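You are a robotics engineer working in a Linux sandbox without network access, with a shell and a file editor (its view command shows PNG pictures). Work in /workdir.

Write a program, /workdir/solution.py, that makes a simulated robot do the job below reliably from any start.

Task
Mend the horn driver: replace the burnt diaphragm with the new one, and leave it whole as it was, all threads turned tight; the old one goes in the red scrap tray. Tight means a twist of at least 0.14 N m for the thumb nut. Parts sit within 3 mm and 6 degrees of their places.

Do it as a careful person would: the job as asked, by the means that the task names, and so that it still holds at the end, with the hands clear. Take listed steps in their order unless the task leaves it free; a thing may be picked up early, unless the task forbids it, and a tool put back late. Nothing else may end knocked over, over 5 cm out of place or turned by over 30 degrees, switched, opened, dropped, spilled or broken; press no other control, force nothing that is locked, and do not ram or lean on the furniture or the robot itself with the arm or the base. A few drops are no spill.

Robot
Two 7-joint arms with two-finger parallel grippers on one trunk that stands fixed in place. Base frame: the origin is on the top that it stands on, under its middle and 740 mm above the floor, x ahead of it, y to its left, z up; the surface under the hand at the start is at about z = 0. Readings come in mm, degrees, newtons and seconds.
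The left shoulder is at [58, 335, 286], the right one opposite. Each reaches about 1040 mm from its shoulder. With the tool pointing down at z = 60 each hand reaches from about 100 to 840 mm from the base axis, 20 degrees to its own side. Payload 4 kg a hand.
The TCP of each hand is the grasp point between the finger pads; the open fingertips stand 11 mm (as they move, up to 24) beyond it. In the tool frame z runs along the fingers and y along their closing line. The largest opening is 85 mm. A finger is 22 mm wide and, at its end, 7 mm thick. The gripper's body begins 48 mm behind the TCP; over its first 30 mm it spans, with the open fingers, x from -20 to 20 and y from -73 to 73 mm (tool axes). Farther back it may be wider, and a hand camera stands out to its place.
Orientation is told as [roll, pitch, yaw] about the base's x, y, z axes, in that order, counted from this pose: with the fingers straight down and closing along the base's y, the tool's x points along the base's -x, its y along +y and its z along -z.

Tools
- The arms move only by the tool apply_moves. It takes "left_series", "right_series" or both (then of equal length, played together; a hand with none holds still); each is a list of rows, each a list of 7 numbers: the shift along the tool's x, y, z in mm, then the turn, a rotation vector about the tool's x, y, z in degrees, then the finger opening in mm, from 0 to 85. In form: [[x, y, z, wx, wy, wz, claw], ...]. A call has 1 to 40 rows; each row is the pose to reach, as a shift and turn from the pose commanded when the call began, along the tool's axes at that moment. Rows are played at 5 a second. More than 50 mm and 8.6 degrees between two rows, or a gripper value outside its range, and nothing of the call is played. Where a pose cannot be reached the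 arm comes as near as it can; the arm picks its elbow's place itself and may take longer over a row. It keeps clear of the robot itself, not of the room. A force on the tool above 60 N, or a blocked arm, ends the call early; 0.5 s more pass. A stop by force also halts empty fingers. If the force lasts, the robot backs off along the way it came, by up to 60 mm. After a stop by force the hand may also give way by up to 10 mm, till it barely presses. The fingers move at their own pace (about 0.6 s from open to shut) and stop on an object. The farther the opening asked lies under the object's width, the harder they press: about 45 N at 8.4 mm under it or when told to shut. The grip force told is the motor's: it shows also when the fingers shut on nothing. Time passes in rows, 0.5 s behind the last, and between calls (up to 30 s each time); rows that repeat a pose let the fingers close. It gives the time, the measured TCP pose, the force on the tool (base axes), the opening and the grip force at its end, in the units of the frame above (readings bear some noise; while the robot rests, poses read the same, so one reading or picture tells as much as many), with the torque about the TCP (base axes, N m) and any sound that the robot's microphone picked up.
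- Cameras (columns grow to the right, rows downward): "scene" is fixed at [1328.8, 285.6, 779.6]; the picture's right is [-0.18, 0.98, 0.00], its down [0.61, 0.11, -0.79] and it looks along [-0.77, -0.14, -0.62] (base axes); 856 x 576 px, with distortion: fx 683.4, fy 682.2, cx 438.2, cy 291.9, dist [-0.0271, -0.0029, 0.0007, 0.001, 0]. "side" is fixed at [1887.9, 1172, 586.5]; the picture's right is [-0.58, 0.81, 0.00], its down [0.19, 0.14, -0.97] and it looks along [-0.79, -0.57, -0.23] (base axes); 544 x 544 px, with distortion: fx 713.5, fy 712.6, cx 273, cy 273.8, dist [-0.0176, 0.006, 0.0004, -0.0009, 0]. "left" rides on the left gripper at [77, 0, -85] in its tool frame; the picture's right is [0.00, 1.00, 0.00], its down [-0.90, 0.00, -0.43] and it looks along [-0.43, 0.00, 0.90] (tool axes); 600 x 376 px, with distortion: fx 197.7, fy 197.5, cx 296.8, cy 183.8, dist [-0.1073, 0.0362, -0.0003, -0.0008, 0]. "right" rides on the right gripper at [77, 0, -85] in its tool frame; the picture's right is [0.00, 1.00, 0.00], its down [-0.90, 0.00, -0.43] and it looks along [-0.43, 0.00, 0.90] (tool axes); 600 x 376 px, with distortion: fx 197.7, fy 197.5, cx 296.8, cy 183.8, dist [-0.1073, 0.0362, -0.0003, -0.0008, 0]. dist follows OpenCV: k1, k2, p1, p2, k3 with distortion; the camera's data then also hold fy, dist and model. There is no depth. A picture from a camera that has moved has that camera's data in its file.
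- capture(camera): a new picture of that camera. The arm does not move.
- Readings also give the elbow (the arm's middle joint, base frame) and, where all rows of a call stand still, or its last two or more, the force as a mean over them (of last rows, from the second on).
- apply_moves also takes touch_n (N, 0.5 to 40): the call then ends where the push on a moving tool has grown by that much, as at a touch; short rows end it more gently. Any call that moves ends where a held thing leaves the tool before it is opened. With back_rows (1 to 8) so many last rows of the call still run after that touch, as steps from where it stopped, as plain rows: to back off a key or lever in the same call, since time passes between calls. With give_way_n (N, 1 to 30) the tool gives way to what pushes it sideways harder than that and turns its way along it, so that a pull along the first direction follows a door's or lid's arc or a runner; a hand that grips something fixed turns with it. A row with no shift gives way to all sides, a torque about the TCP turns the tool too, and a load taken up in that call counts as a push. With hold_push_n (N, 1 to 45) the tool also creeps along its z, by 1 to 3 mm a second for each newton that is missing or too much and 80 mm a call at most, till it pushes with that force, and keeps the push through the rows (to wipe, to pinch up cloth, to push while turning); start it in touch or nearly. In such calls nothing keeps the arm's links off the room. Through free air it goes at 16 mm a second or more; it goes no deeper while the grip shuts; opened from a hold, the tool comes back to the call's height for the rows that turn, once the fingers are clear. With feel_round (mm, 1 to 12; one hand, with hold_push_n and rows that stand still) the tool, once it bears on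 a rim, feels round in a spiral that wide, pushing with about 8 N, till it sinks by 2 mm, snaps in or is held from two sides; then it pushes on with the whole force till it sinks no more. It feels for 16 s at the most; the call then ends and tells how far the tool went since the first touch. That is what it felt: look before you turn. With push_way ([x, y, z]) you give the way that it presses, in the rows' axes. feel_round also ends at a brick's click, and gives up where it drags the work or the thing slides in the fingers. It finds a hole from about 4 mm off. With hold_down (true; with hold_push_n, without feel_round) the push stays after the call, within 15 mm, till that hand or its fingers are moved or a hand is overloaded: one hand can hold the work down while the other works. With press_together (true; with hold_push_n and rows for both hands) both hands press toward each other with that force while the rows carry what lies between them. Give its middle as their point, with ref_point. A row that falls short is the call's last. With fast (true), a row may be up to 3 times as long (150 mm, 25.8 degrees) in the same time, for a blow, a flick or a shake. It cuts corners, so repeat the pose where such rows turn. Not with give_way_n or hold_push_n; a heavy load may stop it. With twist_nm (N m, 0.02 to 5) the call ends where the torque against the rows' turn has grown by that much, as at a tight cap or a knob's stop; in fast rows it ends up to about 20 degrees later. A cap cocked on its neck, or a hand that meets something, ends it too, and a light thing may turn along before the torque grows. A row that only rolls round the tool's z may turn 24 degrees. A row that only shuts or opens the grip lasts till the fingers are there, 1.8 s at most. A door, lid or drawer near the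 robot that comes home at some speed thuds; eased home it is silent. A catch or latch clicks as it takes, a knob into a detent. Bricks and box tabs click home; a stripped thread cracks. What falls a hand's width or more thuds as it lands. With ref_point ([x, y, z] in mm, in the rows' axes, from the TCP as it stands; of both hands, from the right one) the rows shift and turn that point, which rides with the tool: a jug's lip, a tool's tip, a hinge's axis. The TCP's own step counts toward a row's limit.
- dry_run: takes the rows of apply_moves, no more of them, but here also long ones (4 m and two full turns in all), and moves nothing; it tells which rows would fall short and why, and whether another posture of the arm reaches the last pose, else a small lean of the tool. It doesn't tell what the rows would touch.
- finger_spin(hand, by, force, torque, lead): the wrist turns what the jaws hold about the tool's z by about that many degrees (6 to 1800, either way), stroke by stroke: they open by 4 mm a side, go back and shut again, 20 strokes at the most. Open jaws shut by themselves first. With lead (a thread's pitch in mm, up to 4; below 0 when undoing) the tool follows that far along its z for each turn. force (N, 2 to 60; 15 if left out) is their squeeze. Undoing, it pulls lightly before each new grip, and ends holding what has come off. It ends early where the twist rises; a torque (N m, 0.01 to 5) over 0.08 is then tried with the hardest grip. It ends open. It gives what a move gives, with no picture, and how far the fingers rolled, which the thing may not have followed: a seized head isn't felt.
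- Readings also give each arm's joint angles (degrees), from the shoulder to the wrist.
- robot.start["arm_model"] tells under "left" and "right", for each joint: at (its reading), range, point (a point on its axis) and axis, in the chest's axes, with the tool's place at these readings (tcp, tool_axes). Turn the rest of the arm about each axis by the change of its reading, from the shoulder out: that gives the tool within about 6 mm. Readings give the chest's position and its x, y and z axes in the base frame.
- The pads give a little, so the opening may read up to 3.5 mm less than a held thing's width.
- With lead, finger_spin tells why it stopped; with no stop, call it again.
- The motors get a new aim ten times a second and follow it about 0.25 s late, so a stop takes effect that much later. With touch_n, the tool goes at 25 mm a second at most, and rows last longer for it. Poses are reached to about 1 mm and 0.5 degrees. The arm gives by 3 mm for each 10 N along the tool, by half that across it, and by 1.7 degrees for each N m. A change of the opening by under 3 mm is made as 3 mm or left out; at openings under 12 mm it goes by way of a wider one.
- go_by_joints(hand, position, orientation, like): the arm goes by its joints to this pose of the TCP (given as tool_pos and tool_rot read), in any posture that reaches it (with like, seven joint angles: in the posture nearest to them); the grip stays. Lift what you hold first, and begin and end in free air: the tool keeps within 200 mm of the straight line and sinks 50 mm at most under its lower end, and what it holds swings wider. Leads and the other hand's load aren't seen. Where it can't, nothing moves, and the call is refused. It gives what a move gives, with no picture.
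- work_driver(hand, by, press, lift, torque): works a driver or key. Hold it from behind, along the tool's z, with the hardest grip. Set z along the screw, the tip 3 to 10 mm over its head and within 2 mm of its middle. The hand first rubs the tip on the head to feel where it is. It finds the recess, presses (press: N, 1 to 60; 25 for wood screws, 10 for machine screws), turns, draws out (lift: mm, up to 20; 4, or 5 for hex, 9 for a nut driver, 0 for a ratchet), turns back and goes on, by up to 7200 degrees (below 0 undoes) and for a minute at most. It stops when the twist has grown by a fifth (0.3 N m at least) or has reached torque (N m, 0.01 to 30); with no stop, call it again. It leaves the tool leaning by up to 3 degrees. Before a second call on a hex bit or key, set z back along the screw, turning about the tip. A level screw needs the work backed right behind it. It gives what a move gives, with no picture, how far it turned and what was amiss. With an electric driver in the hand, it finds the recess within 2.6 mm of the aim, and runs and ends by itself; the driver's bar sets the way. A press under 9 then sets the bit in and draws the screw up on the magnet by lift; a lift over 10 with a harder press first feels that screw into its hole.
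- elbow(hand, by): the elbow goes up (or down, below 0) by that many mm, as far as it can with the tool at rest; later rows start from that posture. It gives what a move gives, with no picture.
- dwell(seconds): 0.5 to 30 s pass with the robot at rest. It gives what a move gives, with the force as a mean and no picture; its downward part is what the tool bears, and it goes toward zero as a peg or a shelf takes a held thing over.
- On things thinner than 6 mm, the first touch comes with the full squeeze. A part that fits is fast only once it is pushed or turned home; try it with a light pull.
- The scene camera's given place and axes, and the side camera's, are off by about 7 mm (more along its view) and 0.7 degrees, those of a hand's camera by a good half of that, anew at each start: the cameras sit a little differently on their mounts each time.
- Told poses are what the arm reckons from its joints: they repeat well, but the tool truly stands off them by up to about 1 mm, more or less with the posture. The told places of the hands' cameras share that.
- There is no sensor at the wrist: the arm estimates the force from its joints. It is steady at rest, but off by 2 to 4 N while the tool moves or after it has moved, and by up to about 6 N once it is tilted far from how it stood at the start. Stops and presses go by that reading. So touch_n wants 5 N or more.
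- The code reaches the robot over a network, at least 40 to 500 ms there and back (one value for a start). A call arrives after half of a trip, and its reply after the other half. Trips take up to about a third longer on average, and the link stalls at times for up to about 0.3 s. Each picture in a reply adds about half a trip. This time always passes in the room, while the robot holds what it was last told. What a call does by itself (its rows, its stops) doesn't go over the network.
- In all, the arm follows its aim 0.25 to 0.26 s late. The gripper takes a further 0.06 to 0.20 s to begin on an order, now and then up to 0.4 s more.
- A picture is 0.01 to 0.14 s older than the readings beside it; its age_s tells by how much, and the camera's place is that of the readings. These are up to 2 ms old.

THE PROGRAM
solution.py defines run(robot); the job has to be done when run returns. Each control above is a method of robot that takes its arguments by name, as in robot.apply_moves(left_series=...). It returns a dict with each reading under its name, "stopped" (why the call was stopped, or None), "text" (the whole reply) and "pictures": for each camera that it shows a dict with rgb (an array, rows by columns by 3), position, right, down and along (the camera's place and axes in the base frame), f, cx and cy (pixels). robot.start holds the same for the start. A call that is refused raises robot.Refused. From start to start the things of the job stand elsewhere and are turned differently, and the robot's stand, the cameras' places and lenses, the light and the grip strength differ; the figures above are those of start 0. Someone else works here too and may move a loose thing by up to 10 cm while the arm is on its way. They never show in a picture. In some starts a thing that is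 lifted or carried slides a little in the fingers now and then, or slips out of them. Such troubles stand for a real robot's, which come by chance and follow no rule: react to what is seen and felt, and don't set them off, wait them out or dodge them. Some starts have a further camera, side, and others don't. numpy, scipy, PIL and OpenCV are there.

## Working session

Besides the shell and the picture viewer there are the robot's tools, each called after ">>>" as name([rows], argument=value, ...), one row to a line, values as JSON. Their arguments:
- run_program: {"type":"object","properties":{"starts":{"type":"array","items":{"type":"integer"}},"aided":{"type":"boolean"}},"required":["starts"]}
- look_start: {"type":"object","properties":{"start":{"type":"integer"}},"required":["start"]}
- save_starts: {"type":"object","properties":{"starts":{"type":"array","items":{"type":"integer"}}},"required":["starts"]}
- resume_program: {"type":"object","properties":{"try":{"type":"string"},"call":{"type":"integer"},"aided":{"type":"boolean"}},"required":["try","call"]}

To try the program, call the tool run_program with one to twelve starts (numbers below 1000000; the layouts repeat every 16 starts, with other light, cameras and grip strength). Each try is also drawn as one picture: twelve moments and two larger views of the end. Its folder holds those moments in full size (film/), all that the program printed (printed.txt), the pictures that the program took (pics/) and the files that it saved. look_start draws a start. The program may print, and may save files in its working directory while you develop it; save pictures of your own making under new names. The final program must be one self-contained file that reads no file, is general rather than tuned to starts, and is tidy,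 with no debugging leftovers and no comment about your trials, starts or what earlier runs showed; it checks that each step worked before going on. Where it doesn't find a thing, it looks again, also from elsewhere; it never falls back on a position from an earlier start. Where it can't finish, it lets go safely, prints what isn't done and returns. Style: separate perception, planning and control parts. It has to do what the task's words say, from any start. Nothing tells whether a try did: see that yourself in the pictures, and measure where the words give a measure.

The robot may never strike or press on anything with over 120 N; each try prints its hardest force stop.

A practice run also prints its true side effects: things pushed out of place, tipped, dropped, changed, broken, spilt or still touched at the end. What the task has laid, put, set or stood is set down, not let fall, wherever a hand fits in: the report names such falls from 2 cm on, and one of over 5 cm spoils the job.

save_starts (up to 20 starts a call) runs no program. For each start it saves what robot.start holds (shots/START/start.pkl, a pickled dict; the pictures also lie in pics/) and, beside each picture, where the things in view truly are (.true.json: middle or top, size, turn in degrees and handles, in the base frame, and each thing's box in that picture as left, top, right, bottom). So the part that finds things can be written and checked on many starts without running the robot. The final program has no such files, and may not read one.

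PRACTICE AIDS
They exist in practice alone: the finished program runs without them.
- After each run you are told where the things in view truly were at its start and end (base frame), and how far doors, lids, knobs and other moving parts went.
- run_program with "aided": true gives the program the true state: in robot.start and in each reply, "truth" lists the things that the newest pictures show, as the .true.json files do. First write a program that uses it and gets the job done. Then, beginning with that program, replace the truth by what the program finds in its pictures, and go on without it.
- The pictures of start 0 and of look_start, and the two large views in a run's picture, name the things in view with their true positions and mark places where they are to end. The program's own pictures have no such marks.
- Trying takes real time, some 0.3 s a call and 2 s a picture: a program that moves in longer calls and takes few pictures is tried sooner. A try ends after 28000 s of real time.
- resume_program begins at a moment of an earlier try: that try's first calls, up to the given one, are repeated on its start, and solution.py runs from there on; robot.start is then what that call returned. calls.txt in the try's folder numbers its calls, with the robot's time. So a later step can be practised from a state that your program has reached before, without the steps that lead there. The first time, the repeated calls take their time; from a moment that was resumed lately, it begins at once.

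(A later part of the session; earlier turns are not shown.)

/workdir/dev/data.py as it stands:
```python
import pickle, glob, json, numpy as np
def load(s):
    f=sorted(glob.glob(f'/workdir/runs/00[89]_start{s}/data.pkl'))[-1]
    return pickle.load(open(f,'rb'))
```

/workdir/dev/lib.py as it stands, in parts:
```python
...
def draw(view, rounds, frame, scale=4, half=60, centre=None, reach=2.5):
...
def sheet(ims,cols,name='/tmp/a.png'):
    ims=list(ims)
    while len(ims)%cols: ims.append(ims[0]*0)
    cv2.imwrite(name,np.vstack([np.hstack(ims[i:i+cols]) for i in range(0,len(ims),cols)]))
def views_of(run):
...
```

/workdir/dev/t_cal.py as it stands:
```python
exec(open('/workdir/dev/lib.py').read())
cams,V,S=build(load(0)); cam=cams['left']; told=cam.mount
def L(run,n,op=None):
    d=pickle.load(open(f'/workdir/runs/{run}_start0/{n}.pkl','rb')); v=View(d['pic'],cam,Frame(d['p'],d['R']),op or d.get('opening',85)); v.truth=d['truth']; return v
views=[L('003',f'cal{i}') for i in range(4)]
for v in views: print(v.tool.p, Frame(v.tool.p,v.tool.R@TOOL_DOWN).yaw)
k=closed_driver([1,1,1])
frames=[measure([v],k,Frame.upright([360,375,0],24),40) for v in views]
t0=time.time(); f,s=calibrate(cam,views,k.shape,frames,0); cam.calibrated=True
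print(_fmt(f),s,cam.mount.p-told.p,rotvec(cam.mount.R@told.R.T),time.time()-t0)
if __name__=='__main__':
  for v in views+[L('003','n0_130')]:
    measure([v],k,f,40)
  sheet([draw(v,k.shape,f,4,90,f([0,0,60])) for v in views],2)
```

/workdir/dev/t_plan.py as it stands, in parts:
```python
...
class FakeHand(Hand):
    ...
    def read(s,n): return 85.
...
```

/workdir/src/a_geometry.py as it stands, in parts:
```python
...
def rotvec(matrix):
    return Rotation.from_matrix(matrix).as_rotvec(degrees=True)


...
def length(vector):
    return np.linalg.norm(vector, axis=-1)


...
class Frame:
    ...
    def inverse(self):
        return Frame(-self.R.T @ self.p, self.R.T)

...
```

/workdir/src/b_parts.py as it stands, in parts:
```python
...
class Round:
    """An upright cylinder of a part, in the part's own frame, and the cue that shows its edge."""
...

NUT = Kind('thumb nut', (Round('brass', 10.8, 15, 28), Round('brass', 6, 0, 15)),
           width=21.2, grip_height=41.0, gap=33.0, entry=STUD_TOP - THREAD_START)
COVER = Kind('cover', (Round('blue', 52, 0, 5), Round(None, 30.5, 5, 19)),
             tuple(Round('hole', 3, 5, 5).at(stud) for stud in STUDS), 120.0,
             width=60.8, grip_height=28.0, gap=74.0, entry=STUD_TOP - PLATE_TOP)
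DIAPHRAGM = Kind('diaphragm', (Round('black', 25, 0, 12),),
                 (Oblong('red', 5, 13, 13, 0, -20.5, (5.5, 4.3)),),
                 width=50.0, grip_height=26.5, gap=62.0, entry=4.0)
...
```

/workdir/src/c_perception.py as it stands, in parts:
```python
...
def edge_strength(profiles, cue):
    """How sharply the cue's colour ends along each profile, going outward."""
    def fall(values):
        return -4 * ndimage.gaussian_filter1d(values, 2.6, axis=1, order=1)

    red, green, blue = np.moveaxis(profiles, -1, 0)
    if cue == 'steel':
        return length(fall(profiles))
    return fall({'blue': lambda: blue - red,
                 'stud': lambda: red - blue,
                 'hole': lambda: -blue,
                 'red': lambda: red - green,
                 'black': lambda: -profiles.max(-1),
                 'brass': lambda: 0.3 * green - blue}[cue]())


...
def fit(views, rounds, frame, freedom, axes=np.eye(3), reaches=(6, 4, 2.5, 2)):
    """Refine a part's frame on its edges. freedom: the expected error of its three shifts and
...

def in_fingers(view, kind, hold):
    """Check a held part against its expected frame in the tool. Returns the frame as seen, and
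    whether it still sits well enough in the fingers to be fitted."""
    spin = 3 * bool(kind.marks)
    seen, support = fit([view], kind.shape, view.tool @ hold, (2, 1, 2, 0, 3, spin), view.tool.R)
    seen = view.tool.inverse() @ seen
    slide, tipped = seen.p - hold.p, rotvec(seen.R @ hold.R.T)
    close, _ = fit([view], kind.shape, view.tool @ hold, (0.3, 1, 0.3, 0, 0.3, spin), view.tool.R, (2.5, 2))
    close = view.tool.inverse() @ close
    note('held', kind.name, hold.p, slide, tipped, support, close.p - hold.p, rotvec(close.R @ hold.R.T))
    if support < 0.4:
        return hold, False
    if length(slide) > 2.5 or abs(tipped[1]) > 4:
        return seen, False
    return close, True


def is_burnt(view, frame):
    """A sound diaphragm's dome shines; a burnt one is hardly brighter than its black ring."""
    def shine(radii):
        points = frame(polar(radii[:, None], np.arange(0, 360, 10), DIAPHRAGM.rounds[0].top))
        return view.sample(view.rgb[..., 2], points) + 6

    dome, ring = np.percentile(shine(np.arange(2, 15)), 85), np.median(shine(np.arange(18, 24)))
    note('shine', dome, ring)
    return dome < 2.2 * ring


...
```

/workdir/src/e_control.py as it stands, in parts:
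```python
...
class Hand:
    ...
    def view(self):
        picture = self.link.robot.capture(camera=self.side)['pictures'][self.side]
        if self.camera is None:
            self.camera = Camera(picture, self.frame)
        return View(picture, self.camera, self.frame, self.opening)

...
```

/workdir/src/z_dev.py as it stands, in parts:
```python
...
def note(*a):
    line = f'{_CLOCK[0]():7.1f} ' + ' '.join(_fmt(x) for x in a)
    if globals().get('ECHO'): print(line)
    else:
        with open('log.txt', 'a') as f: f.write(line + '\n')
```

```bash
cd /workdir && ls runs/010* && cat dev/lg.sh && cat dev/lib.py && cat dev/t_held.py && cat dev/t_map.py
```

```text
runs/010_start0:
calls.txt
film
film.png
log.txt
pics
printed.txt
solution.py
views.pkl

runs/010_start10:
calls.txt
film
film.png
log.txt
pics
printed.txt
solution.py
views.pkl

runs/010_start13:
calls.txt
film
film.png
log.txt
pics
printed.txt
solution.py
views.pkl

runs/010_start14:
calls.txt
film
film.png
log.txt
pics
printed.txt
solution.py
views.pkl
#!/bin/bash
# usage: lg.sh run_dir [exclude regex]
sed -E 's/stopped in row ([0-9]+) \((left|right) hand\): the force on the tool changed by as much as was asked[^[]*got/TOUCH\1/; s/-0\.0\b/0/g; s/\.0\b//g; s/, /,/g' runs/$1/log.txt | grep -Ev "${2:- view | undo |#[0-9]+ apply_moves TOUCH| sink | elbow | bare }" | cut -c1-${3:-190}
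import sys,time,pickle; sys.path.insert(0,'/workdir/dev')
from data import *
import os
exec(''.join(open(f'/workdir/src/{n}.py').read() for n in ('a_geometry','b_parts','c_perception','d_planning','e_control','f_job','z_dev') if os.path.exists(f'/workdir/src/{n}.py')))
ECHO=True
def build(d):
    cams={s:Camera(d['views']['start_'+s]['pic'],Frame(d['views']['start_'+s]['p'],d['views']['start_'+s]['R'])) for s in ('left','right')}
    V={k:View(v['pic'],cams[v['side']],Frame(v['p'],v['R']),85) for k,v in d['views'].items()}
    S=[k for k in V if k[-1].isdigit() or k.startswith('start')]
    for s in cams: cams[s].learn_wood([V[k] for k in S if s in k])
    return cams,V,S
def draw(view, rounds, frame, scale=4, half=60, centre=None, reach=2.5):
    c=view.project(frame([0,0,10]) if centre is None else centre).astype(int)
    im=cv2.resize(np.uint8(view.rgb)[...,::-1],None,fx=scale,fy=scale,interpolation=cv2.INTER_CUBIC)
    for one,pts,t,o in outline(rounds,frame.inverse()(view.eye.p)):
        if len(pts):
          for p,s in zip(view.project(frame(pts)),view.shows(frame(pts))):
            if s: cv2.circle(im,tuple(np.int32((p+.5)*scale)),1,(0,255,0),-1)
    im=cv2.copyMakeBorder(im,*[half*scale]*4,cv2.BORDER_CONSTANT)
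    c=np.clip(c,0,[599,375])
    return im[c[1]*scale:(c[1]+2*half)*scale,c[0]*scale:(c[0]+2*half)*scale]
def sheet(ims,cols,name='/tmp/a.png'):
    ims=list(ims)
    while len(ims)%cols: ims.append(ims[0]*0)
    cv2.imwrite(name,np.vstack([np.hstack(ims[i:i+cols]) for i in range(0,len(ims),cols)]))
def views_of(run):
    out=[]
    for d in pickle.load(open(f'/workdir/runs/{run}/views.pkl','rb')):
        pic=dict(d['pic']); pic['rgb']=cv2.imdecode(pic['rgb'],1); tool=Frame(d['p'],d['R'])
        cam=Camera(pic,tool); cam.mount=Frame(*d['mount']); cam.wood=d['wood']; cam.calibrated=d['calibrated']
        v=View(pic,cam,tool,d['opening']); v.d=d; v.side=d['side']; v.hold=d['hold'] and Frame(*d['hold']); v.load=d['load']; out.append(v)
    for v in out:
        if v.camera.wood is None: v.camera.wood=next((w.camera.wood for w in out if w.side==v.side and w.camera.wood is not None),None)
    return out
exec(open('/workdir/dev/lib.py').read())
ims=[]
for run in ('010_start13','010_start10'):
    vs=[v for v in views_of(run) if v.load and 'nut' in v.load and abs(v.hold.p[0])<0.7]
    for v in vs[:5]:
        ims.append(draw(v,NUT.shape,v.tool@v.hold,6,32,v.tool(v.hold([0,0,16]))))
sheet(ims,5)
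src=open('/workdir/dev/t_plan.py').read()
exec(src[:src.index('for s in map')])
ims=[]
for s in map(int,sys.argv[1:]):
    d=load(s); cams,V,S=build(d); tr=d['truth']
    class R: start=d['start']
    arms=Arms.__new__(Arms); link=Link(R); arms.hands=[FakeHand(link,'right'),FakeHand(link,'left')]; arms.busy=None
    for h in arms.hands: h._pose=arms.survey_poses(h)[-1]
    Sight._survey=lambda self:Table([V[k] for k in S]); note=lambda *a:None
    rep=Repair(arms); si=rep.sight; P=rep.planner; T=si.table
    H=((P.distance<=0)*P.levels).max(-1)
    im=cv2.applyColorMap(np.uint8(H/335*255),cv2.COLORMAP_JET); im[H==0]=(60,60,60); m=(H==0)&(P.elbow_room>0); im[m]=np.uint8(np.clip(P.elbow_room[m][:,None]/100,0.35,1)*[120,170,210]); 
    im=cv2.resize(im,None,fx=2.5,fy=2.5,interpolation=cv2.INTER_NEAREST)
    px=lambda P:np.int32(((np.array(P)[:,:2]-[-100,-800])/5*2.5)[:,::-1]+.5)
    L=tr['horn driver leaflet']; F=Frame.upright([*L['centre'][:2],0],L['yaw'])
    cv2.polylines(im,[px(F(np.array([[-210,-96,0],[210,-96,0],[210,96,0],[-210,96,0.]])))],True,(255,255,255))
    for p in si.parts[:3]: cv2.circle(im,tuple(px([p.frame.p])[0]),int(p.kind.radius/2),(255,255,255))
    im=im[:520,120:760].copy(); cv2.putText(im,str(s),(25,20),0,.6,(255,255,255)); ims.append(im)
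    print(s,[ (h.reach.shoulder.round(),round(h.reach.hand)) for h in arms.hands])
sheet(ims,3)
```

```bash
cd /workdir && d=$(ls -d runs/010*/*13* | head -1); echo $d; grep -E "held|STEP|TROUBLE|fit |felt|sink|touch|down" $d/log.txt | cut -c1-230 | head -120
```

```text
ls: cannot access 'runs/010*/*13*': No such file or directory
grep: /log.txt: No such file or directory
```

```bash
cd /workdir && dev/lg.sh 010_start13 ' view | undo |#[0-9]+ apply_moves TOUCH| elbow | bare | measure| spot ' 200 | head -130
```

```text
   44.9 survey horn driver [420,350,0] scrap tray [810,-105,15] new diaphragm [695,-215,20]
   73.4 calibrate [0.06,0.9,1.77,0.05,0.2,-0.06,0.07,-0.02,0.04,0.04] [0.68,0.7,0.87,0.63,0.62]
   78 STEP take off thumb nut 1
   78 turner thumb nut 1 [('right',-36,14,-inf),('left',-150,-60,24)]
   86.1 sink [0.07,-0.21,0]
  217.6 held thumb nut [0,0,41] [-1.41,0.29,2.24] [0,-2.76,0] 0.79 [-0.04,0.29,0.09] [0,-0.05,0]
  224.3 touch TOUCH13 -1.75 [-0.2,0.2,0.6]
  224.3 down thumb nut 1 -1.75 [-0.2,0.2,0.6]
  227.1 STEP take off thumb nut 2
  227.1 turner thumb nut 2 [('right',-36,14,-inf),('left',-200,-60,27)]
  236.2 sink [-0.74,0.27,0]
  238.3 sink [0.26,0.17,0]
  240.4 sink [-0.04,-0.23,0]
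  352.6 held thumb nut [0,0,41] [-1.85,0.51,2.65] [0,3.74,0] 1 [-0.39,0.53,-0.14] [0,0,0]
  359.7 touch TOUCH13 -2.25 [1.4,-0.2,-2.3]
  359.7 down thumb nut 2 -2.25 [1.4,-0.2,-2.3]
  362.4 STEP take off thumb nut 3
  362.4 turner thumb nut 3 [('right',-41,9,-inf),('left',-100,-50,22)]
  370 sink [0.29,-0.05,0]
  567.5 held thumb nut [0,0.04,41] [2.21,0.26,-2.24] [0,3.98,0] 0.6 [0.51,0.18,0.26] [0,0.08,0]
  573.8 touch TOUCH10 2.98 [0.7,0.5,0.2]
  575.2 touch TOUCH4 2.98 [0.5,0.4,0.3]
  575.2 down thumb nut 3 2.98 [0.5,0.4,0.3]
  577.9 STEP take off cover
  577.9 move cover [('right',np.float64(-inf),False),('left',np.float64(78.6),False)] [419.55,350.67,80,-87.24,0,0]
  582.3 move cover [('right',np.float64(-inf),False),('left',np.float64(78.8),False)] [419.73,350.4,80,-86.95,0,0]
  586.7 sink [-0.27,-0.1,0]
  592 held cover [-0.03,0.02,28.5] [-0.34,0.5,-0.4] [0,0.85,0.62] 0.99 [-0.39,0.47,-0.17] [0,0.56,0.34]
  598.6 touch TOUCH12 -0.03 [-0.6,0.5,-0.7]
  598.6 down cover -0.03 [-0.6,0.5,-0.7]
  601.6 STEP put the burnt diaphragm in the tray
  601.6 move burnt diaphragm [('right',-inf,True),('right',np.float64(-inf),False),('left',np.float64(76.3),False)] [419.73,350.4,78.5,-86.95,0,0]
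  604.7 move burnt diaphragm [('right',-inf,True),('right',np.float64(-inf),False),('left',np.float64(76.3),False)] [419.92,349.91,78.5,-86.3,0,0]
  609.4 sink [0.02,-0.49,0]
  611.4 sink [-0.08,0.31,0]
  613.5 sink [0.02,0.21,0]
  625.4 held diaphragm [0.16,0.02,26.6] [-0.04,0.44,-0.58] [0,-0.21,0.28] 0.89 [-0.09,0.45,-0.5] [0,-0.22,0.3]
  633.6 touch TOUCH11 0.5 [-0.3,1.4,-0.3]
  633.6 down burnt diaphragm 0.5 [-0.3,1.4,-0.3]
  636.3 move burnt diaphragm [('right',np.float64(1048),True)] [240.84,73.12,25.68,-30,-8,-13.86]
  663.7 calibrate [-5.83,4.86,4.56,0.27,-0.02,-0.32,0.09,-0.25,0.07,0.35] [0.95,0.95,0.88,0.89,1]
  668.1 disc diaphragm 0 [245.24,69.68,0.18] -120 0.75 0.88 0.94
  668.1 shine 38.88 35.64
  668.1 move burnt diaphragm [('right',np.float64(1061.7),True)] [240.26,72.69,25.68,-30.25,-8.06,-13.82]
  673.3 sink [-0.04,0.19,0]
  681.9 held diaphragm [1.58,0,26.06] [-1.49,0.07,0.6] [0,-0.85,0.17] 0.95 [-1.05,0.1,0.04] [0,-0.35,-0.1]
  690 touch TOUCH13 1.71 [0.8,-0.1,0.3]
  691.7 touch TOUCH5 1.71 [0.7,-0.3,0.6]
  691.7 down burnt diaphragm 1.71 [0.7,-0.3,0.6]
  699.5 STEP fit the new diaphragm
  699.5 move new diaphragm [('right',-inf,True),('left',-inf,True),('right',np.float64(71.6),False),('left',np.float64(36),False)] [695,-215,46.5,-150,0,0]
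  703.9 disc diaphragm 20 [691.62,-215.28,21.09] -0.6 1 0.9 0.99
  703.9 shine 188.44 38.13
  703.9 move new diaphragm [('right',-inf,True),('left',-inf,True),('right',np.float64(71.9),False),('left',np.float64(36.1),False)] [691.62,-215.38,47.59,-150.46,0,0]
  708.4 sink [-0.18,0.42,0]
  710.4 sink [0.42,0.12,0]
  712.5 sink [-0.08,-0.08,0]
  721.8 held diaphragm [-0.11,0.03,26.71] [-0.56,0.16,0.27] [0,0.4,-0.69] 0.95 [-0.52,0.17,0.22] [0,0.3,-0.71]
  729.9 touch TOUCH11 0.78 [0.1,-2,0.5]
  729.9 down new diaphragm 0.78 [0.1,-2,0.5]
  732.7 move new diaphragm [('right',-inf,True),('left',np.float64(1054.7),True)] [229.75,144.74,26.5,-330,0,0]
  750.9 disc diaphragm 0 [229.75,144.92,0.85] 118.29 0.97 0.96 0.96
  750.9 shine 193.55 44.77
  750.9 move new diaphragm [('right',-inf,True),('left',np.float64(1068.9),True)] [230.15,145.07,26.5,-331.47,0,0]
  755.4 sink [-0.15,0.37,0]
  757.5 sink [0.15,0.07,0]
  765.9 held diaphragm [-0.13,0,27] [-0.22,0.44,-0.7] [0,0.38,-1.06] 0.85 [-0.37,0.45,-0.47] [0,0.02,-1.02]
  770.6 sink [-0.08,-0.05,0]
  773.1 touch TOUCH9 0.27 [1,2.9,0.9]
  773.1 fit new diaphragm [0.39,0.05,0.27] [1,2.9,0.9]
  777.5 seated [0.29,0,0] 1
  777.5 STEP fit the cover
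  777.5 move cover [('right',-inf,True),('left',np.float64(98.5),True)] [335.25,520.28,28,-90,0,0]
  786.8 disc cover 0 [335.26,520.5,-0.15] 0.23 0.44 0.79 1
  786.8 move cover [('right',-inf,True),('left',np.float64(103),True)] [335.23,520.59,28,-89.75,0,0]
  791.4 sink [-0.17,0.29,0]
  793.4 sink [-0.17,0.39,0]
  795.5 sink [0.03,-0.21,0]
  802.5 held cover [-0.16,0,28.3] [-0.31,0.52,-0.17] [0,0.54,-0.54] 0.96 [-0.33,0.51,-0.07] [0,0.36,-0.89]
  807.3 sink [0.45,-0.29,0]
  809.4 sink [-0.45,0.11,0]
  811.4 sink [-0.15,-0.29,0]
  817.4 touch TOUCH16 -0.13 [0.2,1.3,-0.1]
  817.4 fit cover [-0.44,-0.5,-0.13] [0.2,1.3,-0.1]
  821.8 STEP screw on thumb nut 1
  821.8 turner thumb nut 1 [('right',-36,14,-inf),('left',-260,-70,26)]
  821.8 move thumb nut 1 [('left',np.float64(95.4),True)] [455.56,549.94,41.17,-90,0,0]
  826.5 nut [454.72,550.9,0] 0 [454.81,550.19,20.76] [0.87,0.69] 0.65 0.9
  826.5 move thumb nut 1 [('left',np.float64(95.5),True)] [454.72,550.9,41.17,-90,0,0]
  831 sink [-0.08,0.5,0]
  833 sink [-0.68,-0.3,0]
  835.1 sink [0.22,-0.2,0]
  841.5 held thumb nut [-0.06,0.07,41.5] [-1.66,0.44,2.53] [0,3.33,0] 1 [-0.3,0.41,-0.05] [0,0,0]
  841.5 TROUBLE the thumb nut 1 has shifted in the fingers
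  843.8 turner thumb nut 1 [('right',-36,14,-inf),('left',-260,-70,27)]
  846.1 held thumb nut [-1.72,0.51,44.03] [-0.14,0,0.66] [0,1.01,0] 0.59 [0.07,0.08,0.05] [0,0.08,0]
  852.8 touch TOUCH13 -2.49 [-1,1.9,-0.1]
  852.8 down thumb nut 1 -2.49 [-1,1.9,-0.1]
  855.5 move thumb nut 1 [('left',np.float64(1073.2),True)] [454.36,548.8,41.17,-60,0,0]
  859.2 nut [453.64,550.23,0] 0 [453.94,549.59,20.49] [0.88,0.71] 0.66 0.97
  859.2 move thumb nut 1 [('left',np.float64(1072.9),True)] [453.64,550.23,41.17,-90,0,0]
  864 sink [0.04,0.33,0]
  866.1 sink [0.64,0.03,0]
  868.2 sink [-0.16,0.13,0]
  875.3 held thumb nut [0.13,0,41.2] [-1.98,0.38,3.42] [0,3.2,0] 0.97 [-0.16,0.34,0.21] [0,-0.15,0]
  875.3 TROUBLE the thumb nut 1 has shifted in the fingers
  877.5 turner thumb nut 1 [('right',-36,14,-inf),('left',-270,-80,26)]
  879.9 held thumb nut [-1.85,0.38,44.62] [-2.56,0.16,5] [0,0.28,0] 0.8 [0.11,0.15,0.09] [0,0.02,0]
  886.6 touch None -5.75 [0.6,1.5,0.9]
  886.6 down thumb nut 1 -5.75 [0.6,1.5,0.9]
  889.7 move thumb nut 1 [('left',np.float64(1073.2),True)] [455.41,549.91,41.17,-60,0,0]
  893.4 nut [452.65,554.13,0] 0 [453.03,553.36,19.51] [0.87,0.74] 0.67 0.99
  893.4 move thumb nut 1 [('left',np.float64(1072.9),True)] [452.65,554.13,41.17,-90,0,0]
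  898.3 sink [0.45,0.23,0]
  900.3 sink [-0.25,0.03,0]
  907.3 held thumb nut [-0.22,0.04,41.5] [-1.47,0.52,2.51] [0,3.51,0] 1 [-0.22,0.49,-0.02] [0,0.05,0]
  907.3 TROUBLE the thumb nut 1 has shifted in the fingers
  909.5 turner thumb nut 1 [('right',-36,14,-inf),('left',-260,-70,27)]
  911.8 held thumb nut [-1.69,0.55,44.01] [-2.82,-0.17,5.19] [0,-0.33,0] 0.86 [0.04,-0.08,-0.01] [0,0.03,0]
  918.6 touch None -6.15 [0.9,0.9,0.4]
  918.6 down thumb nut 1 -6.15 [0.9,0.9,0.4]
  921.3 move thumb nut 1 [('left',np.float64(1073.5),True)] [455.2,549.96,41.17,-90,0,0]
  925 nut [455.22,554.91,0] 0 [455.22,554.38,21.12] [0.88,0.71] 0.65 0.9
  925 move thumb nut 1 [('left',np.float64(1073.5),True)] [455.22,554.91,41.17,-90,0,0]
  929.5 sink [0.12,-0.29,0]
  931.5 sink [-0.18,0.01,0]
  938.5 held thumb nut [0.21,0.04,41.1] [-2.02,0.52,3.02] [0,3.23,0] 1 [-0.35,0.44,0.05] [0,-0.06,0]
  938.5 TROUBLE the thumb nut 1 has shifted in the fingers
  940.7 turner thumb nut 1 [('right',-36,14,-inf),('left',-260,-70,27)]
  943 held thumb nut [-1.81,0.55,44.12] [3.78,-0.19,-6.24] [0,2.85,0] 0.9 [0.07,-0.03,0.03] [0,0.11,0]
```

```bash
cd /workdir && cat > dev/t_held2.py <<'E'
exec(open('/workdir/dev/lib.py').read())
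for low in (15,16,16.5,17):
  K=replace(NUT,rounds=(Round('brass',10.8,low,28),Round('brass',6,0,low)))
  print('low',low)
  for run in ('010_start13','010_start10'):
    vs=[v for v in views_of(run) if v.load and 'nut' in v.load and abs(v.hold.p[0])<0.7]
    for v in vs[:6]:
        hold=v.hold
        c,s=fit([v],K.shape,v.tool@hold,(0.6,1,0.3,0,0.2,0),v.tool.R,(4,2.5,2)); c=v.tool.inverse()@c
        l,s2=fit([v],K.shape,v.tool@hold,(2,1,2,0,3,0),v.tool.R); l=v.tool.inverse()@l
        print(run[-2:],(c.p-hold.p).round(2),round(s,2),'|',(l.p-hold.p).round(2),rotvec(l.R@hold.R.T).round(1),round(s2,2))
E
python3 dev/t_held2.py
```

```text
low 15
13 [-0.04  0.29  0.15] 0.46 | [-1.41  0.29  2.24] [-0.  -2.8 -0. ] 0.79
13 [-0.53  0.52  0.01] 0.9 | [-1.85  0.51  2.65] [-0.   3.7  0. ] 1.0
13 [0.68 0.18 0.07] 0.46 | [ 2.21  0.26 -2.24] [-0.  4.  0.] 0.6
13 [-0.41  0.42  0.06] 0.88 | [-1.66  0.44  2.53] [0.  3.3 0. ] 1.0
13 [-0.24  0.35  0.3 ] 0.85 | [-1.98  0.38  3.42] [-0.   3.2  0. ] 0.97
13 [-0.29  0.51  0.07] 0.89 | [-1.47  0.52  2.51] [ 0.   3.5 -0. ] 1.0
10 [-0.58  0.14  0.04] 0.86 | [-1.82  0.18  2.61] [-0.   3.3 -0. ] 1.0
10 [-0.06  0.14  0.14] 0.89 | [-1.34  0.22  2.81] [ 0.   3.3 -0. ] 1.0
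10 [0.68 0.19 0.34] 0.96 | [-0.52  0.21  2.75] [0.  2.6 0. ] 1.0
10 [-0.03  0.18  0.18] 0.9 | [-1.35  0.21  2.9 ] [0.  3.1 0. ] 0.97
10 [-0.23 -0.01 -0.29] 0.59 | [ 2.27  0.09 -3.02] [-0.   3.5 -0. ] 0.86
10 [0.03 0.05 0.01] 0.48 | [ 1.57  0.13 -2.44] [-0.   3.6 -0. ] 0.9
low 16
13 [0.05 0.36 0.19] 0.47 | [-1.61  0.3   2.64] [ 0.  -2.3 -0. ] 0.82
13 [-0.53  0.52  0.01] 0.97 | [-1.23  0.49  1.37] [0.  1.7 0. ] 1.0
13 [0.68 0.17 0.05] 0.6 | [ 1.25  0.26 -0.67] [0.  1.9 0. ] 0.6
13 [-0.41  0.41  0.06] 1.0 | [-1.07  0.44  1.31] [0.  1.5 0. ] 1.0
13 [-0.21  0.36  0.27] 1.0 | [-1.24  0.42  1.97] [ 0.   1.2 -0. ] 1.0
13 [-0.31  0.53  0.09] 1.0 | [-0.86  0.51  1.23] [0.  1.6 0. ] 1.0
10 [-0.6   0.12  0.06] 1.0 | [-1.19  0.17  1.32] [-0.   1.6  0. ] 1.0
10 [-0.08  0.15  0.16] 1.0 | [-0.65  0.19  1.38] [0.  1.4 0. ] 1.0
10 [0.66 0.17 0.36] 1.0 | [0.15 0.18 1.35] [-0.   0.8  0. ] 1.0
10 [-0.06  0.18  0.2 ] 1.0 | [-0.73  0.18  1.6 ] [-0.   1.3  0. ] 0.97
10 [0.38 0.14 0.01] 0.55 | [ 2.84  0.08 -4.23] [0.  1.7 0. ] 0.87
10 [0.02 0.08 0.06] 0.59 | [-2.76  0.22  5.5 ] [ 0.   1.4 -0. ] 0.97
low 16.5
13 [-0.02  0.4   0.16] 0.52 | [-1.36  0.34  2.15] [-0.  -2.8 -0. ] 0.79
13 [-0.53  0.52  0.01] 0.97 | [-0.93  0.47  0.77] [ 0.   0.9 -0. ] 1.0
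13 [0.69 0.23 0.06] 0.6 | [ 1.23  0.27 -0.71] [-0.  1.  0.] 0.6
13 [-0.41  0.42  0.05] 1.0 | [-0.69  0.42  0.57] [0.  0.5 0. ] 1.0
13 [-0.18  0.4   0.26] 1.0 | [-0.86  0.4   1.21] [-0.   0.2  0. ] 1.0
13 [-0.27  0.54  0.05] 1.0 | [-0.48  0.52  0.46] [ 0.   0.5 -0. ] 1.0
10 [-0.57  0.12  0.04] 1.0 | [-0.89  0.16  0.7 ] [-0.   0.8 -0. ] 1.0
10 [-0.06  0.15  0.13] 1.0 | [-0.38  0.18  0.79] [0.  0.6 0. ] 1.0
10 [0.71 0.16 0.32] 1.0 | [0.44 0.16 0.74] [-0.  0.  0.] 1.0
10 [-0.04  0.17  0.19] 1.0 | [-0.42  0.16  0.95] [0.  0.5 0. ] 0.97
10 [0.43 0.14 0.02] 0.55 | [ 3.16  0.08 -4.93] [ 0.   0.6 -0. ] 0.87
10 [0.04 0.11 0.11] 0.59 | [-2.46  0.24  4.87] [-0.   0.6 -0. ] 0.97
low 17
13 [-0.06  0.41  0.1 ] 0.52 | [-1.19  0.37  1.81] [ 0.  -3.2 -0. ] 0.79
13 [-0.5   0.47 -0.01] 1.0 | [-0.64  0.46  0.2 ] [-0.   0.1 -0. ] 1.0
13 [0.73 0.28 0.07] 0.6 | [-1.48  0.38  3.59] [-0.  -6.5  0. ] 0.74
13 [-0.34  0.41  0.  ] 1.0 | [-0.39  0.42 -0.04] [ 0.  -0.3  0. ] 1.0
13 [-0.14  0.41  0.23] 1.0 | [-0.54  0.41  0.57] [-0.  -0.6 -0. ] 1.0
13 [-0.18  0.48 -0.04] 1.0 | [-0.12  0.49 -0.25] [ 0.  -0.5 -0. ] 1.0
10 [-0.51  0.14 -0.01] 1.0 | [-0.62  0.15  0.13] [-0. -0.  0.] 1.0
10 [0.01 0.16 0.09] 1.0 | [-0.11  0.16  0.22] [ 0.  -0.1  0. ] 1.0
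10 [0.8  0.15 0.24] 1.0 | [0.74 0.15 0.1 ] [ 0.  -0.7  0. ] 1.0
10 [0.05 0.16 0.15] 0.97 | [-0.16  0.15  0.39] [ 0.  -0.3  0. ] 0.97
10 [0.49 0.14 0.07] 0.55 | [ 3.39  0.06 -5.44] [ 0.  -0.1  0. ] 0.86
10 [0.09 0.11 0.15] 0.59 | [-2.14  0.22  4.22] [-0.  -0.2  0. ] 0.97
```

```bash
cd /workdir && sed -i "s/Round('brass', 10.8, 15, 28), Round('brass', 6, 0, 15)/Round('brass', 10.8, 17, 28), Round('brass', 6, 0, 17)/" src/b_parts.py && cat > dev/t_held.py <<'E'
exec(open('/workdir/dev/lib.py').read())
ims=[]
for run in ('010_start13','010_start10'):
    vs=[v for v in views_of(run) if v.load and 'nut' in v.load and abs(v.hold.p[0])<0.7]
    for v in vs[:6]:
        ims.append(draw(v,NUT.shape,v.tool@v.hold,6,26,v.tool(v.hold([0,0,16]))))
sheet(ims,6)
E
python3 dev/t_held.py
```

```text
(no output)
```

View /tmp/a.png

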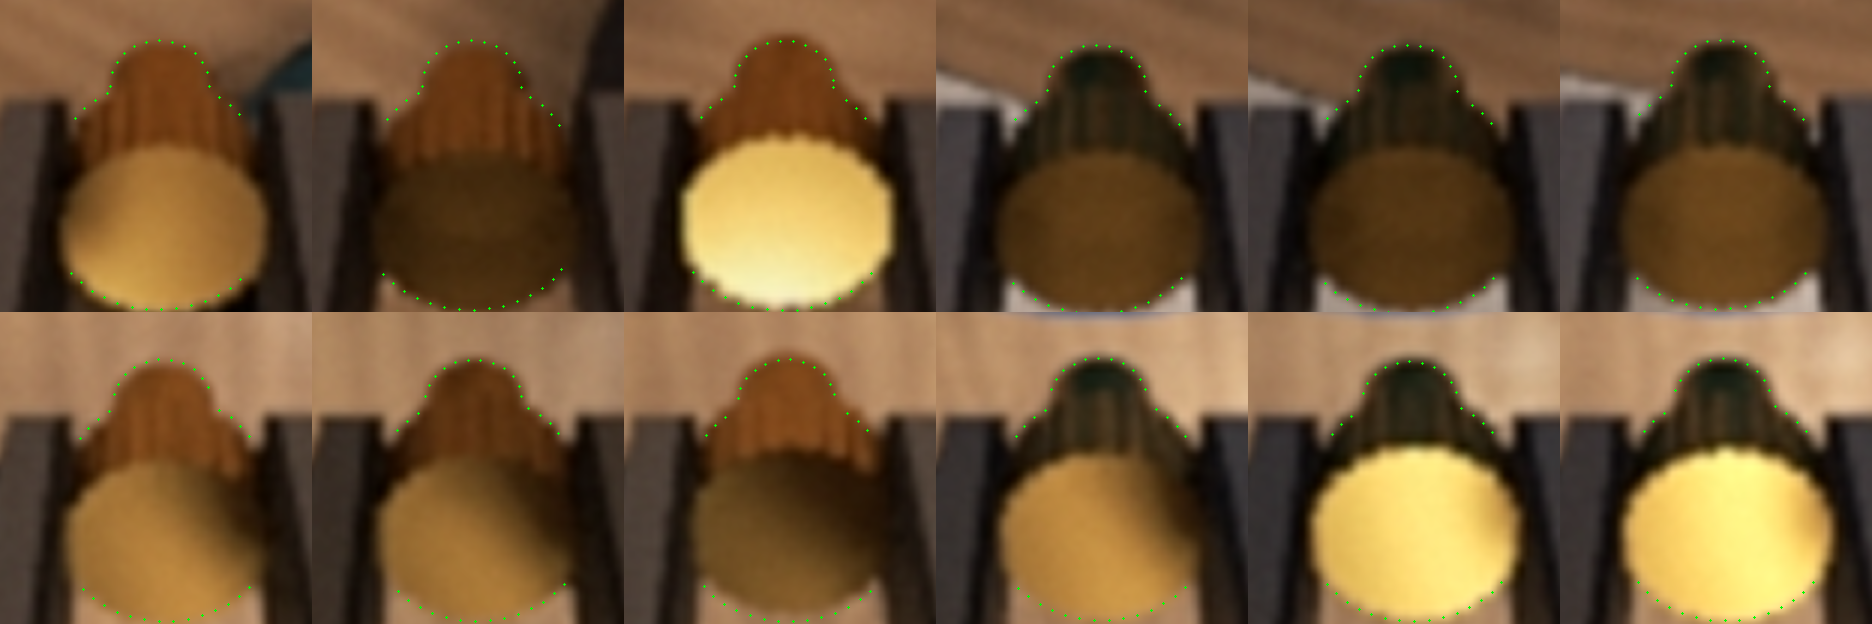

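```bash
cd /workdir && python3 - <<'E'
import re
p='src/c_perception.py'; s=open(p).read()
s=s.replace("'brass': lambda: 0.3 * green - blue}[cue]())","'brass': lambda: 0.3 * green - blue + 1.5 * np.maximum(green - 180, 0)}[cue]())")
a=s.index('def in_fingers'); b=s.index('def is_burnt')
s=s[:a]+'''def in_fingers(view, kind, hold):
    """Check a held part against its expected frame in the tool. Returns the frame as seen, and
    whether it still sits well enough in the fingers to be fitted."""
    def seen_with(freedom, reaches):
        spin = 3 * bool(kind.marks)
        seen, support = fit([view], kind.shape, view.tool @ hold, (*freedom, spin), view.tool.R, reaches)
        note('held', kind.name, hold.p, (view.tool.inverse() @ seen).p - hold.p, rotvec((view.tool.inverse() @ seen).R @ hold.R.T), support)
        return view.tool.inverse() @ seen, support

    close, support = seen_with((0.6, 1, 0.3, 0, 0.2), (4, 2.5, 2))
    if support > 0.65 and length(close.p - hold.p) < (1.5 if kind is NUT else 2.5):
        return close, True
    loose, loose_support = seen_with((2, 1, 3, 0, 5), (9, 6, 4, 2.5, 2))
    return (loose if loose_support > max(support, 0.5) else hold), False


'''+s[b:]
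open(p,'w').write(s)
E
cat > dev/t_held2.py <<'E'
exec(open('/workdir/dev/lib.py').read())
for run in ('010_start13','010_start10'):
    vs=[v for v in views_of(run) if v.load and abs(v.hold.p[0])<(0.7 if 'nut' in v.load else 3)]
    for v in vs[:16]:
        K=NUT if 'nut' in v.load else COVER if 'cover' in v.load else DIAPHRAGM
        print(in_fingers(v,K,v.hold)[1])
E
python3 dev/t_held2.py | paste - - | cut -c1-200; cat dev/t_close.py | head -40
```

```text
    0.0 held thumb nut [0.0, 0.0, 41.0] [-0.06, 0.41, 0.1] [0.0, -0.01, -0.0] 0.52	    0.0 held thumb nut [0.0, 0.0, 41.0] [-1.26, 0.38, 1.9] [0.0, -3.26, -0.0] 0.79
False	    0.0 held thumb nut [-0.0, 0.0, 41.0] [-0.5, 0.47, -0.01] [-0.0, -0.0, 0.0] 1.0
True	    0.0 held thumb nut [0.0, 0.04, 41.0] [0.67, 0.24, 0.58] [0.0, -0.12, -0.0] 1.0
True	    0.0 held cover [-0.03, 0.02, 28.5] [-0.43, 0.46, -0.06] [0.0, 0.4, 0.46] 0.98
True	    0.0 held diaphragm [0.16, 0.02, 26.6] [-0.07, 0.45, -0.53] [-0.0, -0.13, 0.21] 0.89
True	    0.0 held diaphragm [1.58, 0.0, 26.06] [-1.13, 0.1, 0.13] [-0.0, -0.33, -0.08] 0.94
True	    0.0 held diaphragm [-0.11, 0.03, 26.71] [-0.6, 0.16, 0.32] [0.0, 0.12, -0.72] 0.95
True	    0.0 held diaphragm [-0.13, 0.0, 27.0] [-0.41, 0.45, -0.43] [0.0, -0.02, 0.31] 0.87
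True	    0.0 held cover [-0.16, 0.0, 28.3] [-0.35, 0.52, -0.01] [0.0, 0.28, -0.88] 0.95
True	    0.0 held thumb nut [-0.06, 0.07, 41.5] [-0.34, 0.41, 0.0] [0.0, -0.03, 0.0] 1.0
True	    0.0 held thumb nut [0.13, 0.0, 41.2] [-0.14, 0.41, 0.23] [-0.0, -0.08, -0.0] 1.0
True	    0.0 held thumb nut [-0.22, 0.04, 41.5] [-0.18, 0.48, -0.04] [0.0, -0.03, 0.0] 1.0
True	    0.0 held thumb nut [0.21, 0.04, 41.1] [-0.39, 0.47, 0.11] [-0.0, -0.07, 0.0] 1.0
True	    0.0 held thumb nut [-0.32, -0.04, 40.8] [-0.47, 0.38, 0.15] [-0.0, -0.06, -0.0] 1.0
True	    0.0 held thumb nut [0.38, -0.11, 41.1] [-0.42, 0.46, 0.15] [-0.0, -0.08, -0.0] 1.0
True	    0.0 held thumb nut [-0.0, -0.04, 41.0] [-0.51, 0.14, -0.01] [-0.0, -0.0, 0.0] 1.0
True	    0.0 held thumb nut [0.0, -0.11, 41.0] [0.01, 0.16, 0.09] [0.0, -0.03, 0.0] 1.0
True	    0.0 held thumb nut [-0.0, 0.0, 41.0] [0.8, 0.15, 0.24] [0.0, -0.1, 0.0] 1.0
True	    0.0 held cover [0.12, 0.02, 27.8] [-0.88, 0.23, 0.18] [0.0, 0.37, 0.02] 0.71
True	    0.0 held diaphragm [0.64, -0.02, 26.6] [0.16, 0.22, -0.95] [-0.0, -0.16, 0.55] 0.87
True	    0.0 held diaphragm [1.35, -0.02, 26.65] [-0.28, 0.19, -0.67] [0.0, -0.34, 1.24] 0.91
True	    0.0 held diaphragm [-0.07, 0.0, 26.7] [-0.06, 0.21, -0.4] [-0.0, -0.15, 3.22] 0.93
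True	    0.0 held cover [0.54, 0.05, 28.3] [-0.46, 0.25, -0.05] [-0.0, 0.09, -0.48] 0.9
True	    0.0 held thumb nut [0.28, -0.04, 40.9] [0.05, 0.16, 0.15] [0.0, -0.05, -0.0] 0.97
True	    0.0 held thumb nut [-0.65, -0.07, 41.6] [0.43, 0.16, 0.34] [0.0, -0.08, 0.0] 0.89
True	    0.0 held thumb nut [0.18, -0.04, 40.9] [0.07, 0.18, 0.27] [-0.0, -0.06, -0.0] 0.93
True	    0.0 held thumb nut [0.29, -0.04, 42.0] [-0.28, 0.18, 0.26] [-0.0, -0.07, 0.0] 0.93
True	    0.0 held thumb nut [0.16, 0.0, 41.1] [-0.2, 0.19, 0.32] [0.0, -0.07, 0.0] 0.89
True	
exec(open('/workdir/dev/lib.py').read())
ims=[];ims2=[];ims3=[]
for s in range(16):
    d=load(s); cams,V,S=build(d); tr=d['truth']; print('---',s)
    t0=time.time()
    D=tr['horn driver']; k=closed_driver([1,1,1])
    f=measure([V['driver']],k,Frame.upright([D['centre'][0]+10,D['centre'][1]-10,0],0),40)
    if f: print('   driver err',(f.p[:2]-D['centre'][:2]).round(1),wrap(f.yaw-D['yaw'],120).round(1)); ims.append(draw(V['driver'],k.shape,f,2,85,f([0,0,60])))
    N=tr['new diaphragm']
    f=measure([V['ring']],DIAPHRAGM,Frame.upright([N['centre'][0]+10,N['centre'][1]-10,20],0),40)
    if f: print('   ring err',(f.p[:2]-N['centre'][:2]).round(1),wrap(f.yaw-N['yaw']).round(1)); ims2.append(draw(V['ring'],DIAPHRAGM.shape,f,4,42))
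    N=tr['red scrap tray']
    f=measure([V['tray']],TRAY,Frame.upright([N['top'][0]+10,N['top'][1]-10,15],0),40)
sheet(ims,5,'/tmp/a.png');sheet(ims2,5,'/tmp/b.png')
```

```bash
cd /workdir && cat dev/t_rest.py | head -30; python3 dev/t_close.py 2>&1 | grep -E "driver" | paste - - | cut -c1-200 > /tmp/o1; python3 - <<'E'
p='src/c_perception.py'; s=open(p).read()
s=s.replace("""    if cue == 'steel':
        return length""","""    if cue in ('steel', 'brass'):
        return length""")
s=s.replace("""'black': lambda: -profiles.max(-1),
                 'brass': lambda: 0.3 * green - blue + 1.5 * np.maximum(green - 180, 0)}[cue]())""","""'black': lambda: -profiles.max(-1)}[cue]())""")
open(p,'w').write(s)
E
python3 dev/t_close.py 2>&1 | grep -E "driver" | paste - - | cut -c1-200 > /tmp/o2; paste /tmp/o1 /tmp/o2 | sed 's/measure horn driver//g; s/  */ /g' | cut -c1-220; python3 dev/t_held2.py | grep nut | cut -c1-120
```

```text
__name__='x'
exec(open('/workdir/dev/t_cal.py').read())
print('=====')
ims=[]
def show(v,k,f,half=75,z=10):
    if f is None: print('   NONE'); return
    ims.append(cv2.resize(draw(v,k.shape,f,4,half,f([0,0,z])),(400,400),interpolation=cv2.INTER_AREA))
D=Frame.upright([362,375,0],143)
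for r,n in (('005','cover100'),('005','cover130'),('007','cover_back'),('007','nut_held')):
    v=L(r,n); k=closed_driver([0,0,0]); show(v,k,measure([v],k,D,30),90,60)
for r,n in (('005','open90'),('006','plate'),('006','seat0'),('006','ring_held2'),('007','cover_held')):
    v=L(r,n); k=OPEN_DRIVER; show(v,k,measure([v],k,D,30),100,50)
for r,n in (('005','open90'),('006','plate')):
    v=L(r,n); k=DIAPHRAGM; show(v,k,measure([v],k,Frame.upright([362,375,52],140),10),55)
floor=lambda p:0.0
v=L('005','cover_parked'); show(v,COVER,recognise_disc([v],COVER,Frame.upright([236,425,0],140),floor),60)
v=L('006','ring_parked'); show(v,DIAPHRAGM,recognise_disc([v],DIAPHRAGM,Frame.upright([336,498,0],140),floor),40)
vs=[L('005','parked350'),L('006','nut_parked')]; f=recognise_nut(vs,np.array([353,222,28.]),floor); show(vs[1],NUT,f,30)
vs=[L('007','nut_parked'),L('007','nut_held')]; f=recognise_nut(vs,np.array([303,300,22.]),floor); show(vs[0],NUT,f,30)
vs=[L('006','nut_run10'),L('006','nut_run0')]; f=recognise_nut(vs,np.array([316,357,63.]),lambda p:52); show(vs[0],NUT,f,30)
for r,n,k,h in (('005','held300',NUT,Frame.upright([300,220,9],0)),('007','nut_held',NUT,Frame.upright([336,340.6,89],0)),('006','ring_held2',DIAPHRAGM,Frame.upright([362,374.5,73.5],143)),('007','cover_held',COVER,Frame.upright([361,375,76.5],144))):
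    v=L(r,n); f,ok=in_fingers(v,k,v.tool.inverse()@h); print(ok); show(v,k,v.tool@f,40 if k is NUT else 100)
sheet(ims,5)
 0.0 [360.52, 379.79, -0.76] 23.53 0.81 0.81 0.78	 driver err [-1.5 4.8] -0.5	 0.0 [360.45, 379.74, -0.69] 23.73 0.81 0.81 0.8	 driver err [-1.6 4.7] -0.3
 0.0 [300.34, 243.01, -0.24] -12.29 0.84 1.0 0.83	 driver err [6.3 1. ] -0.3	 0.0 [300.37, 242.99, -0.05] -12.19 0.84 1.0 0.89	 driver err [6.4 1. ] -0.2
 0.0 [330.93, 399.63, 6.92] 53.95 0.86 0.96 0.71	 driver err [-2.1 3.6] -0.1	 0.0 [330.93, 399.41, 6.84] 53.64 0.86 0.96 0.84	 driver err [-2.1 3.4] -0.4
 0.0 [358.97, 271.03, 4.82] 28.39 0.88 0.97 0.79	 driver err [2. 5.] -0.6	 0.0 [358.9, 271.0, 4.91] 28.55 0.88 0.97 0.85	 driver err [1.9 5. ] -0.4
 0.0 [244.53, 251.96, 3.89] -57.7 0.86 0.97 0.87	 driver err [ 1.5 -0. ] 0.3	 0.0 [244.57, 251.92, 4.07] -57.81 0.86 0.97 0.87	 driver err [ 1.6 -0.1] 0.2
 0.0 [400.17, 403.85, -5.07] 9.45 0.76 0.85 0.76	 driver err [-6.8 -3.1] 0.5	 0.0 [400.25, 403.7, -4.96] 9.68 0.76 0.85 0.82	 driver err [-6.8 -3.3] 0.7
 0.0 [359.02, 170.52, -8.84] -57.28 0.74 0.82 0.84	 driver err [-2. -0.5] 0.7	 0.0 [359.11, 170.39, -8.88] -57.52 0.74 0.82 0.86	 driver err [-1.9 -0.6] 0.5
 0.0 [360.52, 370.8, -0.57] -21.46 0.82 1.0 0.76	 driver err [-3.5 1.8] -0.5	 0.0 [360.4, 370.49, -0.74] -21.07 0.82 1.0 0.85	 driver err [-3.6 1.5] -0.1
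 0.0 [434.37, 284.42, 3.51] -12.82 0.85 0.99 0.8	 driver err [-2.6 0.4] 0.2	 0.0 [434.38, 284.62, 3.65] -12.59 0.85 0.99 0.86	 driver err [-2.6 0.6] 0.4
 0.0 [285.94, 170.34, -7.8] -36.3 0.75 0.8 0.81	 driver err [-0.1 -1.7] 0.7	 0.0 [286.04, 170.21, -7.85] -36.61 0.75 0.8 0.88	 driver err [ 0. -1.8] 0.4
 0.0 [267.58, 327.14, 6.05] 31.53 0.76 0.75 0.68	 driver err [2.6 2.1] -1.5	 0.0 [266.58, 326.59, 3.44] 33.46 0.76 0.75 0.9	 driver err [1.6 1.6] 0.5
 0.0 [492.64, 364.4, -6.64] -49.73 0.74 0.84 0.77	 driver err [-4.4 -1.6] -0.7	 0.0 [492.41, 364.22, -7.02] -49.57 0.74 0.84 0.86	 driver err [-4.6 -1.8] -0.6
 0.0 [225.57, 515.65, 2.16] -46.8 0.85 0.99 0.69	 driver err [ 5.6 -2.4] -0.8	 0.0 [225.51, 515.76, 2.14] -46.91 0.85 0.99 0.82	 driver err [ 5.5 -2.2] -0.9
 0.0 [419.99, 350.39, 1.38] 2.03 0.84 0.99 0.7	 driver err [-1. -0.6] 0.0	 0.0 [420.0, 350.47, 1.57] 2.18 0.84 0.99 0.81	 driver err [-1. -0.5] 0.2
 0.0 [463.55, 270.34, 2.64] -6.46 0.86 1.0 0.76	 driver err [0.5 0.3] 0.5	 0.0 [463.79, 270.48, 2.87] -6.71 0.86 1.0 0.85	 driver err [0.8 0.5] 0.3
 0.0 [403.06, 414.85, 0.15] 28.91 0.82 0.94 0.76	 driver err [-1.9 -0.2] -0.1	 0.0 [402.89, 414.72, 0.76] 29.38 0.82 0.94 0.82	 driver err [-2.1 -0.3] 0.4
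    0.0 held thumb nut [0.0, 0.0, 41.0] [-0.12, 0.16, -0.36] [0.0, 0.11, 0.0] 0.97
    0.0 held thumb nut [-0.0, 0.0, 41.0] [-0.38, 0.51, -0.11] [-0.0, 0.03, 0.0] 1.0
    0.0 held thumb nut [0.0, 0.04, 41.0] [0.84, 0.3, -0.23] [0.0, 0.07, 0.0] 1.0
    0.0 held thumb nut [-0.06, 0.07, 41.5] [-0.37, 0.42, -0.03] [0.0, -0.03, 0.0] 1.0
    0.0 held thumb nut [0.13, 0.0, 41.2] [-0.14, 0.43, 0.19] [0.0, -0.09, -0.0] 1.0
    0.0 held thumb nut [-0.22, 0.04, 41.5] [-0.22, 0.51, -0.05] [-0.0, -0.06, -0.0] 1.0
    0.0 held thumb nut [0.21, 0.04, 41.1] [-0.39, 0.48, 0.07] [-0.0, -0.07, -0.0] 1.0
    0.0 held thumb nut [-0.32, -0.04, 40.8] [-0.48, 0.41, 0.13] [-0.0, -0.06, 0.0] 1.0
    0.0 held thumb nut [0.38, -0.11, 41.1] [-0.42, 0.43, 0.1] [-0.0, -0.08, 0.0] 1.0
    0.0 held thumb nut [-0.0, -0.04, 41.0] [-0.43, 0.15, -0.08] [0.0, 0.01, -0.0] 1.0
    0.0 held thumb nut [0.0, -0.11, 41.0] [0.05, 0.16, 0.02] [-0.0, -0.02, 0.0] 1.0
    0.0 held thumb nut [-0.0, 0.0, 41.0] [0.87, 0.12, 0.18] [0.0, -0.07, 0.0] 1.0
    0.0 held thumb nut [0.28, -0.04, 40.9] [0.05, 0.17, 0.05] [0.0, -0.05, 0.0] 1.0
    0.0 held thumb nut [-0.65, -0.07, 41.6] [0.52, 0.18, -0.14] [0.0, 0.01, 0.0] 1.0
    0.0 held thumb nut [0.18, -0.04, 40.9] [0.13, 0.22, -0.14] [-0.0, 0.02, -0.0] 1.0
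    0.0 held thumb nut [0.29, -0.04, 42.0] [-0.25, 0.2, -0.12] [-0.0, -0.01, 0.0] 1.0
    0.0 held thumb nut [0.16, 0.0, 41.1] [-0.16, 0.23, -0.11] [0.0, 0.03, -0.0] 1.0
```

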